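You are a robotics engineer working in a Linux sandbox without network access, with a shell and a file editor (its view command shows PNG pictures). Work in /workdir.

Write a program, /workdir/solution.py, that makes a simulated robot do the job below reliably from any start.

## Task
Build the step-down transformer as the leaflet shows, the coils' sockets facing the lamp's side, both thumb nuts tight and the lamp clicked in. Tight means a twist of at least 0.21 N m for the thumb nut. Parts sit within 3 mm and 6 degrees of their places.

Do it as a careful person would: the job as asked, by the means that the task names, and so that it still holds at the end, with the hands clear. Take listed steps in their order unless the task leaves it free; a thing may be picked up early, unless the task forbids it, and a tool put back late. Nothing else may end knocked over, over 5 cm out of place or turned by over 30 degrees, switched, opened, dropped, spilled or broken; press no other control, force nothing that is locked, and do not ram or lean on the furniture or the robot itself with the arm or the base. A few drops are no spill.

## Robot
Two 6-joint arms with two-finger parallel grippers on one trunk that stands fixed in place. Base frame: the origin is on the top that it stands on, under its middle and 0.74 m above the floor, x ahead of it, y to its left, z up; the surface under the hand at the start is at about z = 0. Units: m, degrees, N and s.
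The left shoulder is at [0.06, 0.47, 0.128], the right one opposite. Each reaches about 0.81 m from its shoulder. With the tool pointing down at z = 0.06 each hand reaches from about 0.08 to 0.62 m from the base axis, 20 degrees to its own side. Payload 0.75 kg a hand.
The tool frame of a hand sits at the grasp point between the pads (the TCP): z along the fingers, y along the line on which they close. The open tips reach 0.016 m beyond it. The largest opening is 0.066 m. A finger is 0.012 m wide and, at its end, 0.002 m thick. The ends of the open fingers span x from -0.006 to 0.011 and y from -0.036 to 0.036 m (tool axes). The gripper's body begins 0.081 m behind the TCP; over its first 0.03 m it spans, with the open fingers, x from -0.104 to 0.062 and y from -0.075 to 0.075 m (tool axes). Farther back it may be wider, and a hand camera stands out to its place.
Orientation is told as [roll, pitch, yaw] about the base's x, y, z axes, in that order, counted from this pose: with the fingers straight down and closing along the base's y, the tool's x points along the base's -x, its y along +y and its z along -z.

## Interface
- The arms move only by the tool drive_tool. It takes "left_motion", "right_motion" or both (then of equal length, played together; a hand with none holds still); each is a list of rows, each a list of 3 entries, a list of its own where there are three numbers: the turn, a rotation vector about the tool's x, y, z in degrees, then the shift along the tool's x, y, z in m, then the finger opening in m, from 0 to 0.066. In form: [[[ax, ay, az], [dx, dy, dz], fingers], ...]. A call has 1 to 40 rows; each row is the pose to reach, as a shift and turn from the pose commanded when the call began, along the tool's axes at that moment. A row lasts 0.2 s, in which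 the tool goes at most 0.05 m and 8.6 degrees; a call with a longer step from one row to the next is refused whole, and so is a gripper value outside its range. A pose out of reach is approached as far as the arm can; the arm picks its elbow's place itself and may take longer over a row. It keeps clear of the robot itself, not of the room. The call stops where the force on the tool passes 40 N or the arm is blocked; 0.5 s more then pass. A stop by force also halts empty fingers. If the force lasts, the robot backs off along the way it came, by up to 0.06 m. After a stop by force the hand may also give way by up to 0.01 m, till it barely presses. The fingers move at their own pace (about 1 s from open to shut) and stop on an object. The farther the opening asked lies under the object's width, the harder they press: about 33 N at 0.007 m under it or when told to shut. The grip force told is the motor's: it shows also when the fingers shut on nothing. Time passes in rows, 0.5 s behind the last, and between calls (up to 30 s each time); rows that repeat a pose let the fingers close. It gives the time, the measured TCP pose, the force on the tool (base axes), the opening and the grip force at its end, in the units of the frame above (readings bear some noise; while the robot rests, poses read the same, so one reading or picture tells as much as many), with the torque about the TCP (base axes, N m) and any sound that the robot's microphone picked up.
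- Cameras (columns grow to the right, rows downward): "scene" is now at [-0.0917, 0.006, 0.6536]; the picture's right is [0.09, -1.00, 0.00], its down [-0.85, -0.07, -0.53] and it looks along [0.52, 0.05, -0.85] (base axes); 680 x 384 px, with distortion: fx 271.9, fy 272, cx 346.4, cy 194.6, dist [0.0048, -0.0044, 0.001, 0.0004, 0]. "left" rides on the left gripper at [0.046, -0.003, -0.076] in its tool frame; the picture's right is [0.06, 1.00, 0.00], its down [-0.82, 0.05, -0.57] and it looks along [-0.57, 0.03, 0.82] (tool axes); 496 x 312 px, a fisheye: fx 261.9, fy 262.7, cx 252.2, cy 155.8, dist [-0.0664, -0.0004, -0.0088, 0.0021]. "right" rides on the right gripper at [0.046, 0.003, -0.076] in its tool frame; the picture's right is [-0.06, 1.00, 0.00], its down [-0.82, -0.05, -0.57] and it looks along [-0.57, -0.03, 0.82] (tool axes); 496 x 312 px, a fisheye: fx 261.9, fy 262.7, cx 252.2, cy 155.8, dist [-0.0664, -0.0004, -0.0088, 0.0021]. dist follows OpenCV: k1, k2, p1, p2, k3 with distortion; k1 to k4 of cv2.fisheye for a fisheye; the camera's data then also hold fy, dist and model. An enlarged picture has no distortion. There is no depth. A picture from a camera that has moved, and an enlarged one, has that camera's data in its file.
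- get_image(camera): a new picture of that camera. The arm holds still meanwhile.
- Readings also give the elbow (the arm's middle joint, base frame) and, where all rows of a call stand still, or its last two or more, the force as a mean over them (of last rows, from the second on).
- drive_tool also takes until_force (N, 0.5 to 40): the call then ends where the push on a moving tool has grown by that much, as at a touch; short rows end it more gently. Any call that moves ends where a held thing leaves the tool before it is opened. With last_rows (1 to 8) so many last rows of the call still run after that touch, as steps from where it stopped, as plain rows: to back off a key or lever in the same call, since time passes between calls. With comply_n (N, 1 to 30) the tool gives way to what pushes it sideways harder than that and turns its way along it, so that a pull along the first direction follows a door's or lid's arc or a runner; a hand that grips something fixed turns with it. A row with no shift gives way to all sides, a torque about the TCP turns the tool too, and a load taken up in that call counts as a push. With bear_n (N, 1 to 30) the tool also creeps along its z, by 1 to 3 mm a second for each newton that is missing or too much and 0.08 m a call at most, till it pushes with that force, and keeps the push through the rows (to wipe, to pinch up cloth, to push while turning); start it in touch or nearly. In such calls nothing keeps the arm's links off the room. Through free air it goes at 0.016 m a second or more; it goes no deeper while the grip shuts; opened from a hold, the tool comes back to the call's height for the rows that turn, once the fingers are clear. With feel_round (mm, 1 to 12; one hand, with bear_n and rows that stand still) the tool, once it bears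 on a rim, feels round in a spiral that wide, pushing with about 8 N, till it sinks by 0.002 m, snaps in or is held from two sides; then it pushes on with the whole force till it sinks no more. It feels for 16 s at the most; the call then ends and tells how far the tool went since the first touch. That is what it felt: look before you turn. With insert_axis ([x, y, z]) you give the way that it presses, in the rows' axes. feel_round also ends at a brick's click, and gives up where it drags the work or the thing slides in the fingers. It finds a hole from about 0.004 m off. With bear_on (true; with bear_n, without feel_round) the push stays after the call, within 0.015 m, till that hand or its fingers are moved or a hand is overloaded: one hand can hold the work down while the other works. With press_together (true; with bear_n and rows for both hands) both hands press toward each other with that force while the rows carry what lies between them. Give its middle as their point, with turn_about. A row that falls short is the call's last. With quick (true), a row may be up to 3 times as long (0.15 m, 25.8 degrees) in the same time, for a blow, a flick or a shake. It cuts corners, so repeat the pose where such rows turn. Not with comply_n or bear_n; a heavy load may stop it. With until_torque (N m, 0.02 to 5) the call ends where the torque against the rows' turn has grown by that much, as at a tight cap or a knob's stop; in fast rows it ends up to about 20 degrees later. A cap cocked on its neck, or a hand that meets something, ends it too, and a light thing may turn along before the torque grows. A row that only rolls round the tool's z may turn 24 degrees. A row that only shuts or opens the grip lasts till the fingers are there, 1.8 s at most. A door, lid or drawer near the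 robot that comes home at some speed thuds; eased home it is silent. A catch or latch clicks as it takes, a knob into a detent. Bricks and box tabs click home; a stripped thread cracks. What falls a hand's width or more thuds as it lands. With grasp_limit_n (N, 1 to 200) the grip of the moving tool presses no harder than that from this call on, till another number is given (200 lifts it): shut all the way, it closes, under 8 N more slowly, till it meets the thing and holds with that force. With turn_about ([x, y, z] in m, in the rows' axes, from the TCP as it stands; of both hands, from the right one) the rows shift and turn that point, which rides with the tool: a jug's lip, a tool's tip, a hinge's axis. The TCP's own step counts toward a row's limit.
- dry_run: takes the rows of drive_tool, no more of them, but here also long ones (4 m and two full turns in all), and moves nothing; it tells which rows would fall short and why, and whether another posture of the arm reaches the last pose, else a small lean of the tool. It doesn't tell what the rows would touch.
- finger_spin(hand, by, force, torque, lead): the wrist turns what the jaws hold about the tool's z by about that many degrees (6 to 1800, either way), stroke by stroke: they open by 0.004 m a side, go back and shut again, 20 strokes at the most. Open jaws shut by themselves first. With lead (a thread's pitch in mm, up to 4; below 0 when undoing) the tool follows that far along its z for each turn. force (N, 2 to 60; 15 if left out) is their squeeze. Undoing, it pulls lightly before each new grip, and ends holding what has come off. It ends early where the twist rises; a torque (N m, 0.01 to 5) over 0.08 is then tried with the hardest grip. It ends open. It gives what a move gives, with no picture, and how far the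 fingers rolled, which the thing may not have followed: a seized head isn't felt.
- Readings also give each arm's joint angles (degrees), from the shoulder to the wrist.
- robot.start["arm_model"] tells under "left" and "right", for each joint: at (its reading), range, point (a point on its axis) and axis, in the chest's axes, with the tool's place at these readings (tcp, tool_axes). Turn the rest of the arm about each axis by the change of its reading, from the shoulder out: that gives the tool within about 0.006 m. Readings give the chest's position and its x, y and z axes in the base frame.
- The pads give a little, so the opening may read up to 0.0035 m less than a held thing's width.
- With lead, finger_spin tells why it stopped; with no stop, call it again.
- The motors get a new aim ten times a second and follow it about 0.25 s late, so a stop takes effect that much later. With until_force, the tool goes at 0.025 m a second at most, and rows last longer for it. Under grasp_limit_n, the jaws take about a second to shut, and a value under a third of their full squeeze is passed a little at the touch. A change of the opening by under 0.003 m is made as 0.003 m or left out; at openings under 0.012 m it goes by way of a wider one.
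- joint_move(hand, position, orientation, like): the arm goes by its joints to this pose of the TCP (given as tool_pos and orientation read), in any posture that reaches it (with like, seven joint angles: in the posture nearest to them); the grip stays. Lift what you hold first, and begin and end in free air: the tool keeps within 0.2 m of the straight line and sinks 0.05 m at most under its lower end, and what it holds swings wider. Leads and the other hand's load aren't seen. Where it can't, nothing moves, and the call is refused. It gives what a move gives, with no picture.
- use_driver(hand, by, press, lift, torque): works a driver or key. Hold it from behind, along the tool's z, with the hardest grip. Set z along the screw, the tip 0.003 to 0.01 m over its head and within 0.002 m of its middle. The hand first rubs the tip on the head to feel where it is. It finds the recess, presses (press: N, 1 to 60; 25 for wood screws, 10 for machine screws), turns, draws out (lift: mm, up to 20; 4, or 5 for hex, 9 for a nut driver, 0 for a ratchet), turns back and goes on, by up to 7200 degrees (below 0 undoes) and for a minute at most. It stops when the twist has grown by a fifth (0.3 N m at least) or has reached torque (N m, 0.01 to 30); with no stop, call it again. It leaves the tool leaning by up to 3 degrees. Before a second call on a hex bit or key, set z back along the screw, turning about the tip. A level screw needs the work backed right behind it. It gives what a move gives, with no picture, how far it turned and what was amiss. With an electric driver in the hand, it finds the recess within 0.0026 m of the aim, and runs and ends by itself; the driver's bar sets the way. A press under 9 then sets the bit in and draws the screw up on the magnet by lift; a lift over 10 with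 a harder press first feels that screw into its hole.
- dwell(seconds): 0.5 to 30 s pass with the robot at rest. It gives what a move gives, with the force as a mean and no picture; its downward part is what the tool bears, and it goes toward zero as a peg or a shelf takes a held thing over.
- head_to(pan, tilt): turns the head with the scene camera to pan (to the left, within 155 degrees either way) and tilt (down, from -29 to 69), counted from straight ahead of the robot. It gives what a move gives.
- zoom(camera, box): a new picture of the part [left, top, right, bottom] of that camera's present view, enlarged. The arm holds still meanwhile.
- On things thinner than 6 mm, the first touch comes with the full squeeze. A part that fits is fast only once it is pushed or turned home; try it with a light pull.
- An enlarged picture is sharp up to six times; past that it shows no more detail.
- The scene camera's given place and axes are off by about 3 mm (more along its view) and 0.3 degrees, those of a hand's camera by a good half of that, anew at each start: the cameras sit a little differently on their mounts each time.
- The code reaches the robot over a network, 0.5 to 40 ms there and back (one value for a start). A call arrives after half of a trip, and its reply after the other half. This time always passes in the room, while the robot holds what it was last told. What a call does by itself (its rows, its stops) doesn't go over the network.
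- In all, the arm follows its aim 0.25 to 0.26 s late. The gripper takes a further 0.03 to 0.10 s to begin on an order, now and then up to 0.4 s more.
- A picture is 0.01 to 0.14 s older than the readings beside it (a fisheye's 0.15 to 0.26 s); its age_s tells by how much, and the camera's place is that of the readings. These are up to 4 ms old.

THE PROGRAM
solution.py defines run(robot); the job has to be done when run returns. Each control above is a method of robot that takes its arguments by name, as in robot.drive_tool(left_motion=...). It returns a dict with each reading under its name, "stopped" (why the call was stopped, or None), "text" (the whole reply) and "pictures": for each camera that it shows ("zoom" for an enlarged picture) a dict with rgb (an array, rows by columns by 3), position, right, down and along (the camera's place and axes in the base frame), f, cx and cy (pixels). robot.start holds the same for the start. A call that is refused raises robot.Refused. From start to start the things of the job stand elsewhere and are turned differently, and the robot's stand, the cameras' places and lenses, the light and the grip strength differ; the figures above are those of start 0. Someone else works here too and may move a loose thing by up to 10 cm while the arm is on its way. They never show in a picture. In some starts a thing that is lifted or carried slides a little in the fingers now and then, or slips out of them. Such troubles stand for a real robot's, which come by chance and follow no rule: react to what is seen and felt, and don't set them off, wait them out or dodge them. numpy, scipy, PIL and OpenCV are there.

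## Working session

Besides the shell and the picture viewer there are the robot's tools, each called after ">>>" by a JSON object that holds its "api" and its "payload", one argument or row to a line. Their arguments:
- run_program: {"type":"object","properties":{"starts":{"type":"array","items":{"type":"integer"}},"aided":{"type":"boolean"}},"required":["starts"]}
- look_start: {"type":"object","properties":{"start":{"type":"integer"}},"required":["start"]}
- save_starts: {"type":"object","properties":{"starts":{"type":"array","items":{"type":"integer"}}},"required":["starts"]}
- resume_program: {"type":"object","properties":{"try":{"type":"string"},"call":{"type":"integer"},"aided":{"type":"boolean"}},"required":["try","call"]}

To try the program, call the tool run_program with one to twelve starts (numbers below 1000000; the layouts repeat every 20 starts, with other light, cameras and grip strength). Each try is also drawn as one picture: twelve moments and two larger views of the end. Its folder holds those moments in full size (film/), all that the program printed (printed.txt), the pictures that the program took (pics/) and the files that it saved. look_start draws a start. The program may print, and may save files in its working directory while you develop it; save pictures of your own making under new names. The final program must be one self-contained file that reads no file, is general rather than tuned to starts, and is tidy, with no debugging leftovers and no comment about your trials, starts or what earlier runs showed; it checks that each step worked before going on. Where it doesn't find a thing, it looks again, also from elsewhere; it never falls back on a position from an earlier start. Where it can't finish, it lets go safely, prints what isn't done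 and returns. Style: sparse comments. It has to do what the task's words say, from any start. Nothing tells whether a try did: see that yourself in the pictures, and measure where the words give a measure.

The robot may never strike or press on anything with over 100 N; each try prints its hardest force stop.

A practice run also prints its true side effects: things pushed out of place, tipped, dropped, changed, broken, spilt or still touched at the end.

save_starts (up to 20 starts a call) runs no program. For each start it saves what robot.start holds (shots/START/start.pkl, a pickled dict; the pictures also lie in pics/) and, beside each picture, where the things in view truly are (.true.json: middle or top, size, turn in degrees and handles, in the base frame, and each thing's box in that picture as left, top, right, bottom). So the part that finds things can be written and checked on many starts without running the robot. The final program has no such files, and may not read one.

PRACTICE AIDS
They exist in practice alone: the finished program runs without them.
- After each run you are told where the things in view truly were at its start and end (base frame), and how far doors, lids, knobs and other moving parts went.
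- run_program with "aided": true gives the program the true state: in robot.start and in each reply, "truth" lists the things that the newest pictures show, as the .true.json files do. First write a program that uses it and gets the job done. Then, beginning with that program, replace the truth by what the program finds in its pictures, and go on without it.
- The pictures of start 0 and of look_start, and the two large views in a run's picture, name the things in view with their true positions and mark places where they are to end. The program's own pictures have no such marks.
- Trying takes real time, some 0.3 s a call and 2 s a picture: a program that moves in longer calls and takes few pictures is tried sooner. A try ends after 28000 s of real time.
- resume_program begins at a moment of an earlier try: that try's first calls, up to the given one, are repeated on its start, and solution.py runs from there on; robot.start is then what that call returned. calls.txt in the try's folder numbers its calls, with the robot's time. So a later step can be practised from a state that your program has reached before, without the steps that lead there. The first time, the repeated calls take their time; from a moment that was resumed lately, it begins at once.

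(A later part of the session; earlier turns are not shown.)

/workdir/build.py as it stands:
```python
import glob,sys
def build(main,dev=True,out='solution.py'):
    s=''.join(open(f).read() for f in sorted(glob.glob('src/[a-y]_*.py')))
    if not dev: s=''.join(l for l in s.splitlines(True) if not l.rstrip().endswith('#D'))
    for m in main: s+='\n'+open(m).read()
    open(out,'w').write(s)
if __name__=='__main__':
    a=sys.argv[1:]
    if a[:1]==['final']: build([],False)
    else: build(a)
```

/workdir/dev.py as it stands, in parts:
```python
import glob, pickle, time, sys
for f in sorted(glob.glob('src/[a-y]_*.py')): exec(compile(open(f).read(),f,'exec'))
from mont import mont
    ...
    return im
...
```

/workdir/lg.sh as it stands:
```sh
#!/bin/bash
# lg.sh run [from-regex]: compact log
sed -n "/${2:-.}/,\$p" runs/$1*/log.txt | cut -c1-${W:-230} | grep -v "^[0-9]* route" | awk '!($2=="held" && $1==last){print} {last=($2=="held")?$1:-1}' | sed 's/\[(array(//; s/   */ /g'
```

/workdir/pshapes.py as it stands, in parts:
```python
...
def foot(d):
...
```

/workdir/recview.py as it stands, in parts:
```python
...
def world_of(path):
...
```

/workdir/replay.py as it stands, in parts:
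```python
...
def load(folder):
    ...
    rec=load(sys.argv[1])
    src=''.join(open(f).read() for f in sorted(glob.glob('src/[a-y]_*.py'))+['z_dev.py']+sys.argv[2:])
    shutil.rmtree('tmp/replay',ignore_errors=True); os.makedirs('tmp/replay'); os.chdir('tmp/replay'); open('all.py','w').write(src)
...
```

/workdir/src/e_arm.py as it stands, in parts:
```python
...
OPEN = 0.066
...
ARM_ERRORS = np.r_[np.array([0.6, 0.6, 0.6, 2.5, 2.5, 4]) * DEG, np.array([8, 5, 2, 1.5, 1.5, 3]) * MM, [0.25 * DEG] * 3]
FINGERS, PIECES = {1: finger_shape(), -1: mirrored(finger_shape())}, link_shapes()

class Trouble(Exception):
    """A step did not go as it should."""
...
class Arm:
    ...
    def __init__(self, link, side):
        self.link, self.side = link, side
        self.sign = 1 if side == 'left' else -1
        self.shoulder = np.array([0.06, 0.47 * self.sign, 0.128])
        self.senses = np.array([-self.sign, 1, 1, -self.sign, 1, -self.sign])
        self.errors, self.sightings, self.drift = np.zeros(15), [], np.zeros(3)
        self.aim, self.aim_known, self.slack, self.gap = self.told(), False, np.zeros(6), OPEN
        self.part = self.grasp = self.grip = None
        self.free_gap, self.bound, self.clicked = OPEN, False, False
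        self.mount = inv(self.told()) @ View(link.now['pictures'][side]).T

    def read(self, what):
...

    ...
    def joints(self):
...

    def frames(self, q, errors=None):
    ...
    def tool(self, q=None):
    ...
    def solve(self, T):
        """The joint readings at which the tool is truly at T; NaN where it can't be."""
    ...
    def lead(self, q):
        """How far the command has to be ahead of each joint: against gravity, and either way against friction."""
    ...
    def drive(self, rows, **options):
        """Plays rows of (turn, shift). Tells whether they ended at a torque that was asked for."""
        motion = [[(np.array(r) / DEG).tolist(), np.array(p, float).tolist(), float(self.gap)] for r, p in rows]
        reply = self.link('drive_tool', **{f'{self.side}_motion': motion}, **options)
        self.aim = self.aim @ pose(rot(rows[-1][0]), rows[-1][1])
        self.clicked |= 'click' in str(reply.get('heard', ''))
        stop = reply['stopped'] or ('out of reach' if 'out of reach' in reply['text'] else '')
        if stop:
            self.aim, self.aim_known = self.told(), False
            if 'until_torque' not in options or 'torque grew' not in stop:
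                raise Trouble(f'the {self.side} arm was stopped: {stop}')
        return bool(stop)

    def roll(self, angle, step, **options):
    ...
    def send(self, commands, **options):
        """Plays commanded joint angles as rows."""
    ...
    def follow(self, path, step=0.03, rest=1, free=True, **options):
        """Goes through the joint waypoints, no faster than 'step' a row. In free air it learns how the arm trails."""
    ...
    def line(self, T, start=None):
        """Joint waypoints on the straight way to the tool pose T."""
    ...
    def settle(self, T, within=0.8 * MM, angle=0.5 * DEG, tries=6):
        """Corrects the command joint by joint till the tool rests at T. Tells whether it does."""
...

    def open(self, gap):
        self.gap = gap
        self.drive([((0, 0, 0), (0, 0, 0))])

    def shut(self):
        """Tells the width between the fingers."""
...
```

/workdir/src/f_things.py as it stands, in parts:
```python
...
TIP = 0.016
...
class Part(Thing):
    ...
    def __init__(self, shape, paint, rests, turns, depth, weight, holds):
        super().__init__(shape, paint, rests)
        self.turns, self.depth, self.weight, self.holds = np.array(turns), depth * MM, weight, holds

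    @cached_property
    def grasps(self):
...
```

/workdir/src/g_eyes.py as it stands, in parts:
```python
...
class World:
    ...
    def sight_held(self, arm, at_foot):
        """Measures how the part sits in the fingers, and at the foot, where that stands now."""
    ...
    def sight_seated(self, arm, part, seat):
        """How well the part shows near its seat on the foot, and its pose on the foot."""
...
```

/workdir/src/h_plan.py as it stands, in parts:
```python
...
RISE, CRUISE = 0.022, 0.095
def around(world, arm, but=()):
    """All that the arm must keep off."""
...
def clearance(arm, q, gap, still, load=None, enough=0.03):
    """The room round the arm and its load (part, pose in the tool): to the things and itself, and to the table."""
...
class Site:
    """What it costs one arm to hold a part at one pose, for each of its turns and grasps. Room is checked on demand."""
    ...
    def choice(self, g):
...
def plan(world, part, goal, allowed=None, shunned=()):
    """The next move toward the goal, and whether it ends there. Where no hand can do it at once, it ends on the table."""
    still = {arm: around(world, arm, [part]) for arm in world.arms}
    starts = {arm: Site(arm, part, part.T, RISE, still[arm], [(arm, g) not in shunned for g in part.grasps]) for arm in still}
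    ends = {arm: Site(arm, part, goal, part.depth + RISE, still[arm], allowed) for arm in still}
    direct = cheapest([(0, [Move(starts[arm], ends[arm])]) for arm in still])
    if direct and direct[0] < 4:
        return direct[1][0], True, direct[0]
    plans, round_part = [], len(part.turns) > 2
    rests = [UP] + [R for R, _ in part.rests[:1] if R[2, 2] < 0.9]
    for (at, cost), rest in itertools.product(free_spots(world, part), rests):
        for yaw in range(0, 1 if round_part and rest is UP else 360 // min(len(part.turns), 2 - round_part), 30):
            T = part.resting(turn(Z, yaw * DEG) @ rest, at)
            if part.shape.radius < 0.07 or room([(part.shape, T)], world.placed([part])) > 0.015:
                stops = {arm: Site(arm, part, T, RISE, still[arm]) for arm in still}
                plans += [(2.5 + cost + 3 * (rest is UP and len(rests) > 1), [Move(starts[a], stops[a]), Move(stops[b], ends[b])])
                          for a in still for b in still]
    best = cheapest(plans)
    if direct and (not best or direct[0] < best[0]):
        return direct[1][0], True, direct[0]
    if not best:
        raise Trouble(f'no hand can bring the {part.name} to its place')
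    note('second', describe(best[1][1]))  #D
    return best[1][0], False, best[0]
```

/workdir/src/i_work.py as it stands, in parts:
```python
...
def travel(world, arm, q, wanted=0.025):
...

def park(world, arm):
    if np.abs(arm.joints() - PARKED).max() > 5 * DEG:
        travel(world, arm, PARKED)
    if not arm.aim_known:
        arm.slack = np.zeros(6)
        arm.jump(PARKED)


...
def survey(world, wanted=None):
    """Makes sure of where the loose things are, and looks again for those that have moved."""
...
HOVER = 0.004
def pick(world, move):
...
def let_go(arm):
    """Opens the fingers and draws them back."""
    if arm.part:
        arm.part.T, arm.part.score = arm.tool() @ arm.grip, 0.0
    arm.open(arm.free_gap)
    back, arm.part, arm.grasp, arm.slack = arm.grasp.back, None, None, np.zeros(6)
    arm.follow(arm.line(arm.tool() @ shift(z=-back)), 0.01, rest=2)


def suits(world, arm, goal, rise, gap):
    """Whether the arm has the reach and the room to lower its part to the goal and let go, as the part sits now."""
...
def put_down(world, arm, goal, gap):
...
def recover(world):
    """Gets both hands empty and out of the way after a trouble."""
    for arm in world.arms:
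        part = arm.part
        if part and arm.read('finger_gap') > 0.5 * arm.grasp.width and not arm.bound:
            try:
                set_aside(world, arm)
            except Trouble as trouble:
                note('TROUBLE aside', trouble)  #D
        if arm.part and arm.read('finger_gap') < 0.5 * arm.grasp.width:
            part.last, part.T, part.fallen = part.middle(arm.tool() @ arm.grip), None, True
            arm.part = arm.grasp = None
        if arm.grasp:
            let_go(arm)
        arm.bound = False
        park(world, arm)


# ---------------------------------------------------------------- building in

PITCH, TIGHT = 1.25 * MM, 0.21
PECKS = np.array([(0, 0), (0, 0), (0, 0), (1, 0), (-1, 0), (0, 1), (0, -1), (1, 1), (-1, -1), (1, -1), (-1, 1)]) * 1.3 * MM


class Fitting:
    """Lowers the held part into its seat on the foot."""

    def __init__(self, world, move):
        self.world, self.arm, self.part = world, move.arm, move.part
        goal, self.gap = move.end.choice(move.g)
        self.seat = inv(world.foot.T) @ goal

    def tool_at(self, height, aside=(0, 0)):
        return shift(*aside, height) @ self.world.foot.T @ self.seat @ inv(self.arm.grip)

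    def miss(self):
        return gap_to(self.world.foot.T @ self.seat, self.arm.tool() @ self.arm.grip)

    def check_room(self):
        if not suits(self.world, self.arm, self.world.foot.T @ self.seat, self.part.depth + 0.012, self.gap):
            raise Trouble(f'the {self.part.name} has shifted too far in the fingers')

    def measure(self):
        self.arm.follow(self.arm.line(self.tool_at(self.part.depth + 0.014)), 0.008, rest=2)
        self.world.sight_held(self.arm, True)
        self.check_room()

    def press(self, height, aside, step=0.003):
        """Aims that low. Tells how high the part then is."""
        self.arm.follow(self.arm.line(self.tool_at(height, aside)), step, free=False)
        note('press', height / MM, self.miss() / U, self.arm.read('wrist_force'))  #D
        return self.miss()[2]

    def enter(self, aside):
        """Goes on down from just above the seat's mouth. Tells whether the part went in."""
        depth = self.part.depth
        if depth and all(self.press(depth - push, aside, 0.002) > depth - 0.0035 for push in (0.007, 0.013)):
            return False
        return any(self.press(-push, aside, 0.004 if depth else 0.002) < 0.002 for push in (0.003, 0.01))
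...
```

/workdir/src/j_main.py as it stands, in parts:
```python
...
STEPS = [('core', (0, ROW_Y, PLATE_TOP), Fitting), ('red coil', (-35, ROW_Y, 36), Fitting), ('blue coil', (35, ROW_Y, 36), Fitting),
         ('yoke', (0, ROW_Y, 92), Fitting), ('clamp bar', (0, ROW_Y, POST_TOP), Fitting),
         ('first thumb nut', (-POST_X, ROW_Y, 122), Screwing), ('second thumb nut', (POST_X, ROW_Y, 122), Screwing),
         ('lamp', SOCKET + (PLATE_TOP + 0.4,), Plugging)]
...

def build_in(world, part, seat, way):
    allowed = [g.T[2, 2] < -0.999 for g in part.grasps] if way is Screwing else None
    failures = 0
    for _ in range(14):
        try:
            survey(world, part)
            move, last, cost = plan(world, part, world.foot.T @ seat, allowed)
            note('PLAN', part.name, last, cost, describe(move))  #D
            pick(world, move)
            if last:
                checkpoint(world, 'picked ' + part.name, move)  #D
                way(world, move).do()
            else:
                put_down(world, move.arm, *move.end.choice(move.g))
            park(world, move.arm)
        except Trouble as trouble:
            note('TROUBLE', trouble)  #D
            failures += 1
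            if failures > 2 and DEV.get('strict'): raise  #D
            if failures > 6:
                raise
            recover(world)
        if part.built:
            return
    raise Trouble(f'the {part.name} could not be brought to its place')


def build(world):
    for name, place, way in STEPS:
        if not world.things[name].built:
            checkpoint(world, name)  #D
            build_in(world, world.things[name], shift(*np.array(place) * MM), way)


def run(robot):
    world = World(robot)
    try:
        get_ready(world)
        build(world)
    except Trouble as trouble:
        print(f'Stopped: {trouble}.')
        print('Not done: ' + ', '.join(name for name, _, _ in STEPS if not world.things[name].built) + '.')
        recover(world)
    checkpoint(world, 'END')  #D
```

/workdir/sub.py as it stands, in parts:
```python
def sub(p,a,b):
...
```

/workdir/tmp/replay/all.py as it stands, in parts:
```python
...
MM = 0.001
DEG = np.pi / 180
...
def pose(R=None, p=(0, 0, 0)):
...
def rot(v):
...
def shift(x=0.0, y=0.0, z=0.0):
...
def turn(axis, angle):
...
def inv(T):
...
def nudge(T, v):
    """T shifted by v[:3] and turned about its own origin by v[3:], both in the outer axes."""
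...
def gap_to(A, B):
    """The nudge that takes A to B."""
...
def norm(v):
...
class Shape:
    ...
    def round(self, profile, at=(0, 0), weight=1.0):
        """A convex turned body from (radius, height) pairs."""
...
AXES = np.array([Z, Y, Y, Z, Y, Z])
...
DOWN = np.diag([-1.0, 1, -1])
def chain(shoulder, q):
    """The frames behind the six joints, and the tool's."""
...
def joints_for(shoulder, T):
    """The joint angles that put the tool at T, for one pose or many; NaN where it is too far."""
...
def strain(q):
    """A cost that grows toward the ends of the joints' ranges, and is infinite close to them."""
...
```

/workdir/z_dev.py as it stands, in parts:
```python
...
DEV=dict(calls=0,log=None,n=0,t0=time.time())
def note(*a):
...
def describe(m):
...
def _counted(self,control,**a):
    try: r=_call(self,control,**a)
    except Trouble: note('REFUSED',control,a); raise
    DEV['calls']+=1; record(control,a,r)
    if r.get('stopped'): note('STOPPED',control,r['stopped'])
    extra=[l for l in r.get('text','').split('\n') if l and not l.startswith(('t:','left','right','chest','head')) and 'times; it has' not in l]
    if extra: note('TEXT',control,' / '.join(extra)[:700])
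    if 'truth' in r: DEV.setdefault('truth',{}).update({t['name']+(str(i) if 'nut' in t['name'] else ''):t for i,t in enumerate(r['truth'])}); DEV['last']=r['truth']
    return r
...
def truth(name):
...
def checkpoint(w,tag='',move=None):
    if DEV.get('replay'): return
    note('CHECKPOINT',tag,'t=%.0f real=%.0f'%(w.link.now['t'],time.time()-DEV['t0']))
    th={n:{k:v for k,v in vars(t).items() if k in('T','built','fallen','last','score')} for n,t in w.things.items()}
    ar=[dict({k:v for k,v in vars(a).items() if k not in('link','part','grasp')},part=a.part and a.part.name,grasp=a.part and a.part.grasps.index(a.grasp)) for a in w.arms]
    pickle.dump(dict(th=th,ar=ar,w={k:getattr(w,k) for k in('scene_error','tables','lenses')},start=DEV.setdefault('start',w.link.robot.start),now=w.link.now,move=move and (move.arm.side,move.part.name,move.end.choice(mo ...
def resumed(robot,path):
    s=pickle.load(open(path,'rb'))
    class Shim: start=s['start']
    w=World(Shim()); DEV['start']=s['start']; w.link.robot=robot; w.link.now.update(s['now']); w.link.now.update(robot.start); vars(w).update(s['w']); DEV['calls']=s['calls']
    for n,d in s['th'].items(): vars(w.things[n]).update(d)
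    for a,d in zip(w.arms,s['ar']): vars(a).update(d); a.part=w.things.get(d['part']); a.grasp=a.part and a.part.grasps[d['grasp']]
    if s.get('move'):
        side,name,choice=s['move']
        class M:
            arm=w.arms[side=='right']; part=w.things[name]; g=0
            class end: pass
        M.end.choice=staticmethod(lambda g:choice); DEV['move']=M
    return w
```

```bash
cd /workdir && cat > m12.py <<'E'
from recview import *
w=world_of('runs/022_start5/state_476.pkl'); arm=w.arms[1]; aim=arm.aim.copy()
rec=load('runs/022_start5'); R=[]
for i in range(477,495):
    c,a,r=rec[i-285]
    if c!='drive_tool': continue
    t,s,g=a['right_motion'][-1]; aim=aim@pose(rot(np.array(t)*DEG),s); w.link.now.update(r)
    q=arm.joints(); qc=joints_for(arm.shoulder,aim); fr=chain(arm.shoulder,q); F,M=np.array(r['right_wrist_force']),np.array(r['right_wrist_torque'])
    tau=np.array([(fr[i][:3,:3]@AXES[i])@(np.cross(fr[6][:3,3]-fr[i][:3,3],F)+M) for i in range(6)])
    if i>=487: print(i,(qc-q-arm.lead(q)[0])/DEG,tau,F,M); R.append(np.r_[(qc-q)/DEG,tau])
R=np.array(R); print(q/DEG,[np.polyfit(R[:,6+j],R[:,j],1)[0].round(3) for j in range(6)])
E
./py m12.py
```

```text
487 [ 0.07  0.73  0.57 -0.59  0.    0.69] [-0.35 -1.29 -1.2  -0.62  0.09 -0.06] [1.5 1.6 2.9] [-0.11 -0.03 -0.03]
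488 [ 0.01  1.01  0.22 -0.45 -0.31  0.62] [-0.38 -2.55 -0.25 -0.34  1.13 -0.11] [-0.9 -4.2  6.9] [-0.11  0.07  0.05]
489 [-0.18  1.41  0.58 -0.09 -0.71  0.44] [ 0.84 -4.81 -1.53 -0.64  1.47 -0.14] [-4.  -3.7 12.5] [-0.3   0.01 -0.12]
490 [-0.45  1.71  0.28  0.01 -1.16  0.61] [ 0.23 -5.04  0.21 -0.29  2.55 -0.27] [ -5.1 -10.3  14.3] [-0.31  0.05  0.07]
491 [-0.59  2.11  0.75  0.01 -1.65  0.65] [ 1.18 -7.6  -1.55 -0.73  2.75 -0.29] [-7.1 -8.8 20.4] [-0.49  0.15 -0.1 ]
492 [-0.72  2.56  0.65  0.42 -1.97  0.73] [ 1.05 -9.67 -1.79 -0.93  3.63 -0.24] [ -8.4 -12.2  25.7] [-0.44  0.11 -0.13]
493 [-0.75  3.04  0.26  0.24 -2.32  1.13] [  1.32 -10.91  -0.84  -0.7    4.81  -0.33] [-11.6 -17.7  29.9] [-0.57  0.01 -0.14]
494 [-0.91  3.47  0.6   0.58 -2.7   0.92] [  1.62 -13.09  -2.94  -1.55   4.94  -0.35] [-11.3 -14.4  34.8] [-0.78 -0.12 -0.35]
[ 84.34  25.52 104.14 -58.78  60.15 -62.91] [np.float64(-0.436), np.float64(-0.232), np.float64(-0.157), np.float64(-0.736), np.float64(-0.551), np.float64(-1.209)]
```

```bash
cd /workdir && python3 - <<'E'
from sub import sub
sub('src/e_arm.py',"""        self.clicked |= 'click' in str(reply.get('heard', ''))""","""        self.clicked |= any(sound in str(reply.get('heard')) for sound in ('click', 'snap'))""")
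sub('src/e_arm.py','''    def open(self, gap):''','''    def bear(self, T, point, force):
        """Aims at T, and so far beyond it that the soft joints press the point straight down with this force."""
        q = self.line(T)[-1]
        torques = np.array([F[:3, :3] @ axis @ np.cross(point - F[:3, 3], -force * Z) for F, axis in zip(self.frames(q), AXES)])
        sag, play = self.lead(q)
        self.send([q + sag + self.slack + GIVE * torques + play * np.tanh(torques / 0.5)])

    def open(self, gap):''')
sub('src/e_arm.py','''FINGERS, PIECES =''','''GIVE = np.array([0.25, 0.23, 0.22, 0.6, 0.55, 1.0]) * DEG  # for each N m
FINGERS, PIECES =''')
sub('src/e_arm.py','self.free_gap, self.bound, self.clicked = OPEN, False, False','self.free_gap, self.clicked = OPEN, False')
sub('src/h_plan.py','''    starts = {arm: Site(arm, part, part.T, RISE,''','''    rise = RISE + max(0.0, goal[2, 3] + part.depth - part.T[2, 3]) * (norm((goal - part.T)[:2, 3]) < 0.02)
    starts = {arm: Site(arm, part, part.T, rise,''')
sub('src/i_work.py',' and not arm.bound:',' and not part.built:')
sub('src/i_work.py','''        if arm.part and arm.read('finger_gap') < 0.5 * arm.grasp.width:''','''        if arm.part and arm.read('finger_gap') < 0.5 * arm.grasp.width and not part.built:''')
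sub('src/i_work.py','''        arm.bound = False
        park(world, arm)''','''        park(world, arm)''')
sub('src/i_work.py','''    if arm.part:
        arm.part.T,''','''    if arm.part and not arm.part.built:
        arm.part.T,''')
s=open('src/i_work.py').read()
i=s.index('# ---------------------------------------------------------------- building in')
s=s[:i]+'''# ---------------------------------------------------------------- building in

PITCH, THREAD, TIGHT = 1.25 * MM, 7.5 * MM, 0.21
PECKS = np.array([(0, 0), (0, 0), (0, 0), (1, 0), (-1, 0), (0, 1), (0, -1), (1, 1), (-1, -1), (1, -1), (-1, 1)]) * 1.3 * MM


class Fitting:
    """Lowers the held part into its seat on the foot."""

    def __init__(self, world, move):
        self.world, self.arm, self.part, self.grasp = world, move.arm, move.part, move.arm.grasp
        goal, self.gap = move.end.choice(move.g)
        self.seat, self.aside = inv(world.foot.T) @ goal, np.zeros(2)

    def goal(self, height=0.0):
        return shift(z=height) @ self.world.foot.T @ self.seat

    def tool_at(self, height):
        return shift(*self.aside) @ self.goal(height) @ inv(self.arm.grip)

    def height(self):
        return (self.arm.tool() @ self.arm.grip - self.goal())[2, 3]

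    def check_room(self):
        if not suits(self.world, self.arm, self.goal(), self.part.depth + 0.012, self.gap):
            raise Trouble(f'the {self.part.name} has shifted too far in the fingers')

    def press(self, height, force=0, step=0.002):
        """Aims that low, and with that much more force. Tells how high the part then is."""
        if force:
            self.arm.bear(self.tool_at(height), self.goal()[:3, 3], force)
        else:
            self.arm.follow(self.arm.line(self.tool_at(height)), step, free=False)
        note('press', height / MM, force, gap_to(self.goal(), self.arm.tool() @ self.arm.grip) / U, self.arm.read('wrist_force'))  #D
        return self.height()

    def enter(self):
        """Goes on down from just above the seat's mouth. Tells whether the part went in."""
        depth = self.part.depth
        if depth and all(self.press(depth - 0.007, force) > depth - 0.0035 for force in (0, 7)):
            return False
        return any(self.press(-0.003, force, 0.004 if depth else 0.002) < 0.002 for force in (0, 7))

    def start(self):
        world, arm, depth = self.world, self.arm, self.part.depth
        self.check_room()
        travel(world, arm, arm.solve(self.tool_at(depth + RISE)))
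        world.sight_held(arm, True)
        for self.aside in PECKS:
            self.check_room()
            arm.follow(arm.line(self.tool_at(depth + 0.014)), 0.008, rest=2)
            world.sight_held(arm, True)
            self.check_room()
            arm.follow(arm.line(self.tool_at(depth + HOVER)), 0.004)
            arm.settle(self.tool_at(depth + HOVER), 0.6 * MM, 0.5 * DEG, 2)
            if self.enter():
                arm.free_gap, self.part.T, self.part.built = self.gap, self.goal(), True
                return
            arm.follow(arm.line(shift(z=depth + 0.008 - self.height()) @ arm.tool()), 0.006, free=False)
        raise Trouble(f'the {self.part.name} does not go into its place')

    def seen_off(self):
        """The nudge from the seat to where the part is seen; None if it does not show there."""
        score, seen = self.world.sight_seated(self.arm, self.part, self.seat)
        note('RESULT', self.part.name, score, gap_to(self.seat, seen) / U, truth(self.part.name), truth('foot'))  #D
        return gap_to(self.seat, seen) if score > 0.5 else None

    def finish(self):
        """Lets go, and looks whether the part sits right."""
        if self.arm.part:
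            let_go(self.arm)
        else:
            travel(self.world, self.arm, self.arm.solve(self.goal() @ self.grasp.T @ shift(z=-self.grasp.back)))
        off = self.seen_off()
        if off is None or norm(off[:3]) > 0.0025 or norm(off[3:]) > 4 * DEG:
            self.part.built = False
            self.part.T = self.world.foot.T @ nudge(self.seat, np.zeros(6) if off is None else off)
            raise Trouble(f'the {self.part.name} does not sit right')


class Screwing(Fitting):
    """Starts a nut on its stud, runs it down stroke by stroke, and tightens it."""

    def __init__(self, world, move):
        super().__init__(world, move)
        self.gap, self.left, self.idle = 0.05, THREAD, [0.11]
        q, still = self.arm.solve(self.tool_at(0)), around(world, self.arm)
        rolls = np.arange(-132, 133, 12) * DEG
        free = [clearance(self.arm, np.r_[q[:5], a], self.gap, still, None, 0.005)[0] > 0.001 for a in rolls]
        runs = [[a for a, _ in run] for ok, run in itertools.groupby(zip(rolls, free), key=lambda r: r[1]) if ok]
        rolls = max(runs + [[q[5]]], key=len)
        note('rolls', rolls[0] / DEG, rolls[-1] / DEG)  #D
        if len(rolls) < 6:
            raise Trouble('there is no room to turn the nut')
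        self.first, self.last = rolls[0], rolls[-1]
        self.seat = self.seat @ turn(Z, q[5] - self.first)

    def check_room(self):
        if self.arm.grip[2, 2] > -np.cos(4 * DEG):
            raise Trouble(f'the {self.part.name} is tilted in the fingers')
        super().check_room()

    def enter(self):
        """A nut that has caught the thread holds the hand down."""
        arm, way = self.arm, min(self.last - self.first, 144 * DEG)
        if self.press(self.part.depth - 0.007) > self.part.depth + 0.0015:
            return False
        arm.roll(way, 12 * DEG)
        before = arm.tool()
        arm.follow(arm.line(shift(z=0.004) @ before), 0.002, free=False)
        rose = (arm.tool() - before)[2, 3]
        note('pulled', rose / MM, self.height() / MM, arm.read('wrist_force'))  #D
        if rose < 0.001:
            arm.follow(arm.line(shift(z=-0.001) @ before), 0.002, free=False)
            self.left -= PITCH * way / (2 * np.pi)
            return True
        arm.roll(-way, 24 * DEG)
        return False

    def centred(self, above=0.0):
        """The tool's pose on the stud's axis at the beginning of a stroke."""
        T = pose(DOWN, self.goal(max(self.left, 0) + above + self.grasp.T[2, 3])[:3, 3] - self.arm.drift)
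        return T @ turn(Z, self.first - joints_for(self.arm.shoulder + self.arm.errors[6:9], T)[5] + self.arm.errors[5])

    def astray(self):
        return norm((self.centred() - self.arm.tool())[:2, 3])

    def come_down(self):
        self.world.sight_seated(self.arm, self.part, shift(z=max(self.left, 0)) @ self.seat)
        self.arm.follow(self.arm.line(self.centred(0.022)), 0.008)
        self.arm.follow(self.arm.line(self.centred()), 0.006)

    def regrip(self):
        """Opens, turns back and shuts; from above and with a new look if the hand has left the stud's axis."""
        arm = self.arm
        for attempt in range(3):
            arm.open(self.gap)
            lift = attempt or self.astray() > 0.005
            if lift:
                arm.follow(arm.line(shift(z=0.028) @ arm.tool()), 0.008)
            arm.roll(self.first - arm.joints()[5], 24 * DEG)
            if lift:
                self.come_down()
            arm.settle(self.centred(), 1.2 * MM, 2 * DEG, 3)
            if self.astray() < 0.004 and abs(arm.shut() - self.grasp.width) < 0.003:
                return
        raise Trouble(f'the {self.part.name} is not between the fingers')

    def tighten(self):
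        """Turns in whole strokes while the nut is high, then in short steps, with the twist read after each."""
        arm, twists = self.arm, [0.0]
        while self.left > -3 * PITCH and sum(t > 0.5 * TIGHT for t in twists) < 30:
            if self.last - arm.joints()[5] < 15 * DEG or self.astray() > 0.0035 or arm.gap:
                self.regrip()
            way, free_way = self.last - arm.joints()[5], 2 * np.pi * self.left / PITCH - 60 * DEG
            if free_way > 30 * DEG:
                way, options = min(way, free_way), {'until_torque': 0.15}
            else:
                way, options = min(way, (6 if twists[-1] > 0.08 else 24) * DEG), {}
            if arm.roll(way, min(12 * DEG, way / 2.9), **options):
                self.left, twists = 0.0, [0.1]
                self.regrip()
                continue
            self.left -= PITCH * way / (2 * np.pi)
            twist = arm.read('wrist_torque') @ -arm.tool()[:3, 2]
            self.idle += [twist] * bool(options)
            twists.append(twist - np.median(self.idle))
            note('turn', way / DEG, self.left / MM, twist, twists[-1], self.astray() / MM, truth(self.part.name))  #D
            if twists[-1] > 1.5 * TIGHT or sum(t > 1.15 * TIGHT for t in twists) > 3:
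                return
        raise Trouble(f'the {self.part.name} does not get tight')

    def finish(self):
        arm = self.arm
        if not arm.part:
            travel(self.world, arm, arm.solve(self.centred(0.028)))
            arm.open(self.gap)
            arm.grasp, arm.free_gap = self.grasp, self.gap
            self.come_down()
        self.tighten()
        let_go(arm)
        off = self.seen_off()
        if off is not None and off[2] > 0.0025:
            self.left = off[2]
            raise Trouble(f'the {self.part.name} is not down on the bar')


class Plugging(Fitting):
    """Presses the lamp into its socket till it clicks."""

    def enter(self):
        self.arm.clicked = False
        return any(self.press(self.part.depth - 0.008, force) < self.part.depth - 0.0035 for force in (0, 7))

    def press_on_top(self):
        """Presses on the dome with the fingertips, where the lamp has slid in the grip."""
        world, arm, top = self.world, self.arm, self.goal(0.042)[:3, 3]
        still = around(world, arm, [self.part])
        tools = [pose(rot(Z * yaw * DEG) @ rot(Y * lean * DEG) @ DOWN, top) @ shift(z=-TIP)
                 for lean in (0, -10, 10, -20, 20) for yaw in range(0, 360, 15)]
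        tools = [T for T in tools if strain(arm.solve(T)) < 1 and clearance(arm, arm.solve(T), 0.009, still, None, 0.006)[0] > 0.004]
        if not tools:
            raise Trouble('there is no room to press on the lamp')
        travel(world, arm, arm.solve(shift(z=0.03) @ tools[0]))
        arm.open(0.009)
        self.seen_off()
        T = shift(*self.goal(0.042)[:3, 3] - top - arm.drift) @ tools[0]
        arm.follow(arm.line(shift(z=0.008) @ T), 0.006)
        arm.settle(shift(z=0.008) @ T, 1.0 * MM, 1 * DEG, 3)
        arm.follow(arm.line(shift(z=-0.002) @ T), 0.003, free=False)
        for force in range(6, 31, 4):
            if not arm.clicked:
                arm.bear(T, top, force)
                note('top', force, gap_to(T, arm.tool()) / U, arm.read('wrist_force'))  #D
        arm.follow(arm.line(shift(z=0.03) @ T), 0.008, rest=2, free=False)

    def finish(self):
        arm = self.arm
        if arm.part:
            for force in range(4, 29, 4):
                if arm.clicked or self.press(0.0, force) < -0.002:
                    break
            arm.follow(arm.line(arm.tool()), free=False)
            let_go(arm)
        if not arm.clicked:
            self.press_on_top()
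        off = self.seen_off()
        if not arm.clicked and (off is None or off[2] > 0.0005):
            self.part.built = off is not None
            raise Trouble('the lamp does not click in')
'''
open('src/i_work.py','w').write(s)
s=open('src/j_main.py').read()
i=s.index('def build_in'); j=s.index('def run(')
s=s[:i]+'''def build_in(world, part, seat, way):
    allowed = [g.T[2, 2] < -0.999 for g in part.grasps] if way is Screwing else None
    fitting, failures = None, 0
    for _ in range(14):
        try:
            survey(world, part)
            if not part.built:
                move, last, cost = plan(world, part, world.foot.T @ seat, allowed)
                note('PLAN', part.name, last, cost, describe(move))  #D
                pick(world, move)
                if not last:
                    put_down(world, move.arm, *move.end.choice(move.g))
                    park(world, move.arm)
                    continue
                checkpoint(world, 'picked ' + part.name, move)  #D
                fitting = way(world, move)
                fitting.start()
            fitting.finish()
            part.done = True
            return park(world, fitting.arm)
        except Trouble as trouble:
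            note('TROUBLE', trouble)  #D
            checkpoint(world, 'trouble')  #D
            failures += 1
            if failures > DEV.get('strict', 9): raise  #D
            if failures > 6:
                raise
            recover(world)
            if part.done:
                return
    raise Trouble(f'the {part.name} could not be brought to its place')


def build(world):
    for name, place, way in STEPS:
        if world.things[name].built: continue  #D
        checkpoint(world, name)  #D
        build_in(world, world.things[name], shift(*np.array(place) * MM), way)


'''+s[j:].replace('.built)','.done)')
open('src/j_main.py','w').write(s)
sub('src/f_things.py','''self.turns, self.depth, self.weight, self.holds = np.array(turns), depth * MM, weight, holds''','''self.turns, self.depth, self.weight, self.holds = np.array(turns), depth * MM, weight, holds
        self.done = False''')
sub('z_dev.py',"'last','score')","'last','score','done')")
sub('z_dev.py',"""if l and not l.startswith(('t:','left','right','chest','head')) and 'times; it has' not in l]""","""if l and not l.startswith(('t:','left','right','chest','head','stops so far','stopped in')) and 'times; it has' not in l]""")
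sub('z_dev.py',"""grasp=a.part and a.part.grasps.index(a.grasp))""","""grasp=a.grasp and [(n,p.grasps.index(a.grasp)) for n,p in w.things.items() if 'grasps' in vars(p) and a.grasp in p.grasps][0])""")
sub('z_dev.py',"""a.grasp=a.part and a.part.grasps[d['grasp']]""","""g=d.get('grasp'); a.grasp=None if g is None else a.part.grasps[g] if isinstance(g,int) else w.things[g[0]].grasps[g[1]]""")
E
cat > e11.py <<'E'
def run(robot):
    w=resumed(robot,'/workdir/runs/022_start5/state_476.pkl'); DEV['strict']=1
    try:
        m=DEV['move']; f=Plugging(w,m); f.start(); let_go(m.arm); f.finish(); park(w,m.arm)
    except Exception: note(traceback.format_exc())
    checkpoint(w,'END')
E
python3 build.py z_dev.py e11.py
```

```text
(no output)
```

>>> {"api": "resume_program", "payload": {
  "try": "022_start5",
  "call": 476,
  "aided": true
}}

```text
start 5: the program ran to its end; ended at 692 s after 26 calls; force stops 0; side effects: none; picture: runs/023_start5/film.png
truly, at the start (base frame, m): horseshoe core middle [0.333, 0.218, 0.038], turned 27.0 degrees; red coil middle [0.422, -0.038, 0.025], turned -49.0 degrees; blue coil middle [0.116, -0.211, 0.025], turned -48.0 degrees; core yoke middle [0.334, -0.277, 0.01], turned 165.0 degrees; clamp bar middle [0.025, 0.181, 0.005], turned 35.0 degrees; thumb nut middle [0.438, -0.201, 0.009], turned -112.0 degrees; thumb nut middle [0.315, -0.2, 0.009], turned 138.0 degrees; plug-in lamp middle [0.184, -0.037, 0.014], turned -136.0 degrees; transformer foot middle [0.295, 0.0, 0.066], turned -90.0 degrees; green coil middle [0.37, 0.3, 0.025], turned -82.0 degrees; leaflet middle [0.579, 0.013, 0.133], turned -90.0 degrees
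truly, at the end (base frame, m): horseshoe core middle [0.31, 0.0, 0.054], turned -90.0 degrees; red coil middle [0.31, 0.035, 0.061], turned -90.0 degrees; blue coil middle [0.31, -0.035, 0.061], turned -90.0 degrees; core yoke middle [0.308, 0.001, 0.102], turned -90.0 degrees; clamp bar middle [0.311, -0.001, 0.117], turned 90.0 degrees; thumb nut middle [0.31, -0.082, 0.131], turned 3.0 degrees; thumb nut middle [0.31, 0.082, 0.131], turned -171.0 degrees; plug-in lamp middle [0.258, -0.06, 0.038], turned -180.0 degrees; green coil middle [0.37, 0.3, 0.025], turned -82.0 degrees
```

```bash
cd /workdir && W=200 ./lg.sh 023 | grep -v "suits" | head -60
```

```text
480 held lamp [96.3 46.4 86.5 317.9 53.8 5.9 86.3 255.6] grip [0.4 0 -0.5 0.1 0.3 0.1] arm [0.4 -0.5 0.4 0 0.1 0.1] foot [0.2 0.1 0.1] (([257 -62 71] -180.00 1))
483 held lamp [95.1 45.4 80.7 324.3 71.5 5.7 81.8 311.6] grip [-0.6 -0.5 0 0 0.2 -0.1] arm [0.8 -0.4 0.6 -0.1 0.1 0.2] foot [0.1 0.2 0.1] (([257 -60 62] -180.00 1))
484 settle [0.6 0 2.3 0.1 -0.2 -0.2]
485 settle [-0.1 0.1 0.3 0.3 0.1 0.2]
486 press 3.00 0 [0.5 0.1 4 0.1 -0.1 0.1] (0.00 0.20 2.50)
493 held lamp [89.8 58.6 80.6 437.5 88.7 48.1 84.9 508.6] grip [0 0.6 -1 -0.3 -0.1 0] arm [-0.5 -0.3 0.1 0 0 -0.1] foot [-0.3 -0.2 -0.3] (([258 -60 39] -180.00 0))
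493 RESULT lamp 0.89 [-0.3 0.1 1.1 0.1 0.3 0.2] (([258 -60 39] -180.00 0)) (([295 0 66] -90.00 0))
494 settle [-0.6 0.4 -0.3 -0.1 0.1 0.3]
496 top 6 [1.2 -0.1 1.1 0.2 -0.3 0.2] (1.50 1.60 10.30)
497 TEXT drive_tool heard: snap
497 top 10 [1.6 -0.7 0.2 0 -0.2 0.1] (0.40 -0.30 14.80)
500 held lamp [88.1 59.8 80.2 431.3 89.5 46.6 84.5 525] grip [-0.2 0.2 0.1 -0.1 -0.3 0] arm [-0.2 -0.3 0 0 0 -0.1] foot [0 0 0] (([258 -60 38] -180.00 0))
500 RESULT lamp 0.89 [0 0.4 -0.1 0.3 0.1 -0.1] (([258 -60 38] -180.00 0)) (([295 0 66] -90.00 0))
502 CHECKPOINT END t=692 real=310
```

```bash
cd /workdir && cat > e0.py <<'E'
_run=run
def run(robot):
    DEV['strict']=3
    try: _run(robot)
    except Exception: note(traceback.format_exc()); print('CRASH')
E
cat > rs.sh <<'E'
#!/bin/bash
# rs.sh run...: troubles and results
for r in "$@"; do for d in runs/${r}*; do echo "== $d"; grep -E "TROUBLE|heard|STOPPED|REFUSED|Error|searched.*False|CHECKPOINT END" $d/log.txt | cut -c1-${W:-150}; grep RESULT $d/log.txt | awk '{i=index($0,"["); j=index($0,"]"); split(substr($0,i+1,j-i-1),a," "); printf "%s:%s(%s %s %s) ", $3, substr($0,i-5,4), a[1],a[2],a[3]} END{print ""}'; done; done
E
chmod +x rs.sh
python3 build.py z_dev.py e0.py
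```

```text
(no output)
```

>>> {"api": "run_program", "payload": {
  "starts": [0,1,2,3,4,6],
  "aided": true
}}

```text
start 0: the program ran to its end; ended at 642 s after 458 calls; force stops 0; side effects: none; picture: runs/024_start0/film.png
truly, at the start (base frame, m): horseshoe core middle [0.242, 0.32, 0.038], turned -65.0 degrees; red coil middle [0.411, 0.078, 0.025], turned -45.0 degrees; blue coil middle [0.162, -0.15, 0.025], turned -175.0 degrees; core yoke middle [0.217, -0.255, 0.01], turned -143.0 degrees; clamp bar middle [0.068, 0.227, 0.005], turned -21.0 degrees; thumb nut middle [0.367, -0.143, 0.009], turned 169.0 degrees; thumb nut middle [0.093, 0.047, 0.009], turned -72.0 degrees; plug-in lamp middle [0.18, 0.097, 0.014], turned -105.0 degrees; green coil middle [0.37, 0.35, 0.025], turned -82.0 degrees
truly, at the end (base frame, m): horseshoe core middle [0.31, 0.05, 0.054], turned 90.0 degrees; red coil middle [0.311, 0.085, 0.061], turned -90.0 degrees; blue coil middle [0.311, 0.015, 0.061], turned -90.0 degrees; core yoke middle [0.312, 0.051, 0.102], turned -90.0 degrees; clamp bar middle [0.31, 0.05, 0.117], turned -90.0 degrees; thumb nut middle [0.31, -0.032, 0.131], turned -75.0 degrees; thumb nut middle [0.31, 0.132, 0.131], turned 96.0 degrees; plug-in lamp middle [0.258, -0.01, 0.038], turned -179.0 degrees; green coil middle [0.37, 0.35, 0.025], turned -82.0 degrees

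start 1: the program ran to its end; ended at 670 s after 446 calls; force stops 0; side effects: none; picture: runs/024_start1/film.png
truly, at the start (base frame, m): horseshoe core middle [0.098, 0.068, 0.038], turned 133.0 degrees; red coil middle [0.296, 0.284, 0.025], turned 140.0 degrees; blue coil middle [0.321, -0.335, 0.025], turned -51.0 degrees; core yoke middle [0.263, -0.107, 0.01], turned -98.0 degrees; clamp bar middle [0.145, 0.25, 0.005], turned 69.0 degrees; thumb nut middle [0.149, -0.101, 0.009], turned -15.0 degrees; thumb nut middle [0.355, -0.19, 0.009], turned 157.0 degrees; plug-in lamp middle [0.429, -0.209, 0.014], turned 128.0 degrees; transformer foot middle [0.295, 0.1, 0.066], turned -90.0 degrees; leaflet middle [0.564, 0.147, 0.133], turned -88.0 degrees; green coil middle [0.37, 0.4, 0.025], turned -82.0 degrees
truly, at the end (base frame, m): horseshoe core middle [0.31, 0.099, 0.054], turned 90.0 degrees; red coil middle [0.31, 0.134, 0.061], turned -90.0 degrees; blue coil middle [0.309, 0.064, 0.061], turned -90.0 degrees; core yoke middle [0.31, 0.099, 0.102], turned -89.0 degrees; clamp bar middle [0.309, 0.1, 0.117], turned 90.0 degrees; thumb nut middle [0.31, 0.182, 0.131], turned -164.0 degrees; thumb nut middle [0.31, 0.018, 0.131], turned 48.0 degrees; plug-in lamp middle [0.258, 0.04, 0.038], turned -179.0 degrees; green coil middle [0.37, 0.4, 0.025], turned -82.0 degrees

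start 2: the program ran to its end; ended at 711 s after 458 calls; force stops 0; side effects: none; picture: runs/024_start2/film.png
truly, at the start (base frame, m): horseshoe core middle [0.197, 0.008, 0.038], turned 30.0 degrees; red coil middle [0.473, 0.052, 0.025], turned -28.0 degrees; blue coil middle [0.178, -0.174, 0.025], turned 16.0 degrees; core yoke middle [0.609, -0.289, 0.01], turned 125.0 degrees; clamp bar middle [0.298, 0.25, 0.005], turned 97.0 degrees; thumb nut middle [0.282, -0.199, 0.009], turned -47.0 degrees; thumb nut middle [0.094, -0.195, 0.009], turned 146.0 degrees; plug-in lamp middle [0.197, -0.088, 0.014], turned 94.0 degrees; transformer foot middle [0.345, -0.05, 0.066], turned -90.0 degrees; green coil middle [0.42, 0.25, 0.025], turned -82.0 degrees; leaflet middle [0.633, 0.0, 0.133], turned -89.0 degrees
truly, at the end (base frame, m): horseshoe core middle [0.36, -0.051, 0.054], turned -91.0 degrees; red coil middle [0.361, -0.016, 0.061], turned -91.0 degrees; blue coil middle [0.359, -0.086, 0.061], turned -91.0 degrees; core yoke middle [0.36, -0.05, 0.102], turned 89.0 degrees; clamp bar middle [0.359, -0.05, 0.117], turned -91.0 degrees; thumb nut middle [0.359, -0.133, 0.131], turned 43.0 degrees; thumb nut middle [0.36, 0.031, 0.131], turned 53.0 degrees; plug-in lamp middle [0.307, -0.11, 0.038], turned -180.0 degrees; green coil middle [0.42, 0.25, 0.025], turned -82.0 degrees

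start 3: the program ran to its end; ended at 202 s after 141 calls; force stops 0; side effects: none; picture: runs/024_start3/film.png
truly, at the start (base frame, m): horseshoe core middle [0.319, 0.232, 0.038], turned -174.0 degrees; red coil middle [0.123, 0.332, 0.025], turned -158.0 degrees; blue coil middle [0.231, -0.153, 0.025], turned 152.0 degrees; core yoke middle [0.451, 0.139, 0.01], turned 117.0 degrees; clamp bar middle [0.11, 0.155, 0.005], turned 45.0 degrees; thumb nut middle [0.376, -0.171, 0.009], turned 48.0 degrees; thumb nut middle [0.371, -0.302, 0.009], turned 10.0 degrees; plug-in lamp middle [0.402, -0.11, 0.014], turned -39.0 degrees; transformer foot middle [0.345, 0.05, 0.066], turned -90.0 degrees; leaflet middle [0.615, 0.116, 0.133], turned -90.0 degrees; green coil middle [0.42, 0.35, 0.025], turned -82.0 degrees
truly, at the end (base frame, m): horseshoe core middle [0.36, 0.05, 0.054], turned -90.0 degrees; red coil middle [0.123, 0.332, 0.025], turned -158.0 degrees; blue coil middle [0.231, -0.153, 0.025], turned 152.0 degrees; core yoke middle [0.451, 0.139, 0.01], turned 117.0 degrees; clamp bar middle [0.11, 0.155, 0.005], turned 45.0 degrees; thumb nut middle [0.376, -0.171, 0.009], turned 48.0 degrees; thumb nut middle [0.371, -0.302, 0.009], turned 10.0 degrees; plug-in lamp middle [0.402, -0.11, 0.014], turned -39.0 degrees; green coil middle [0.42, 0.35, 0.025], turned -82.0 degrees
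Stopped: the left arm was stopped: out of reach.
Not done: red coil, blue coil, yoke, clamp bar, first thumb nut, second thumb nut, lamp.

start 4: the program ran to its end; ended at 703 s after 446 calls; force stops 0; side effects: none; picture: runs/024_start4/film.png
truly, at the start (base frame, m): horseshoe core middle [0.397, 0.157, 0.038], turned 69.0 degrees; red coil middle [0.485, -0.017, 0.025], turned 77.0 degrees; blue coil middle [0.342, -0.275, 0.025], turned -130.0 degrees; core yoke middle [0.261, -0.409, 0.01], turned 89.0 degrees; clamp bar middle [0.243, 0.189, 0.005], turned 41.0 degrees; thumb nut middle [0.396, -0.435, 0.009], turned 136.0 degrees; thumb nut middle [0.199, -0.29, 0.009], turned 28.0 degrees; plug-in lamp middle [0.262, -0.205, 0.014], turned 166.0 degrees; transformer foot middle [0.345, -0.05, 0.066], turned -90.0 degrees; green coil middle [0.42, 0.25, 0.025], turned -82.0 degrees; leaflet middle [0.629, -0.091, 0.133], turned -91.0 degrees
truly, at the end (base frame, m): horseshoe core middle [0.36, -0.05, 0.054], turned -90.0 degrees; red coil middle [0.36, -0.015, 0.061], turned -90.0 degrees; blue coil middle [0.36, -0.085, 0.061], turned -90.0 degrees; core yoke middle [0.36, -0.05, 0.102], turned 90.0 degrees; clamp bar middle [0.36, -0.05, 0.117], turned -90.0 degrees; thumb nut middle [0.36, -0.132, 0.131], turned -89.0 degrees; thumb nut middle [0.36, 0.032, 0.131], turned -31.0 degrees; plug-in lamp middle [0.308, -0.11, 0.038], turned 179.0 degrees; green coil middle [0.42, 0.25, 0.025], turned -82.0 degrees

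start 6: the program ran to its end; ended at 782 s after 457 calls; force stops 0; side effects: none; picture: runs/024_start6/film.png
truly, at the start (base frame, m): horseshoe core middle [0.068, 0.193, 0.038], turned -67.0 degrees; red coil middle [-0.024, 0.127, 0.025], turned -1.0 degrees; blue coil middle [0.243, -0.262, 0.025], turned -14.0 degrees; core yoke middle [0.071, -0.186, 0.01], turned 126.0 degrees; clamp bar middle [0.244, 0.103, 0.005], turned -86.0 degrees; thumb nut middle [0.139, -0.285, 0.009], turned 151.0 degrees; thumb nut middle [0.365, -0.252, 0.009], turned -82.0 degrees; plug-in lamp middle [0.062, -0.312, 0.014], turned -146.0 degrees; leaflet middle [0.429, 0.005, 0.133], turned -92.0 degrees; transformer foot middle [0.145, 0.0, 0.066], turned -90.0 degrees; green coil middle [0.22, 0.3, 0.025], turned -82.0 degrees
truly, at the end (base frame, m): horseshoe core middle [0.16, 0.0, 0.054], turned -90.0 degrees; red coil middle [0.159, 0.035, 0.061], turned -90.0 degrees; blue coil middle [0.16, -0.035, 0.061], turned -90.0 degrees; core yoke middle [0.159, 0.001, 0.102], turned 90.0 degrees; clamp bar middle [0.159, -0.001, 0.117], turned -90.0 degrees; thumb nut middle [0.16, 0.082, 0.131], turned -165.0 degrees; thumb nut middle [0.16, -0.082, 0.131], turned -106.0 degrees; plug-in lamp middle [0.062, -0.312, 0.014], turned -146.0 degrees; green coil middle [0.22, 0.3, 0.025], turned -82.0 degrees
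Stopped: the lamp is not where it was.
Not done: lamp.
```

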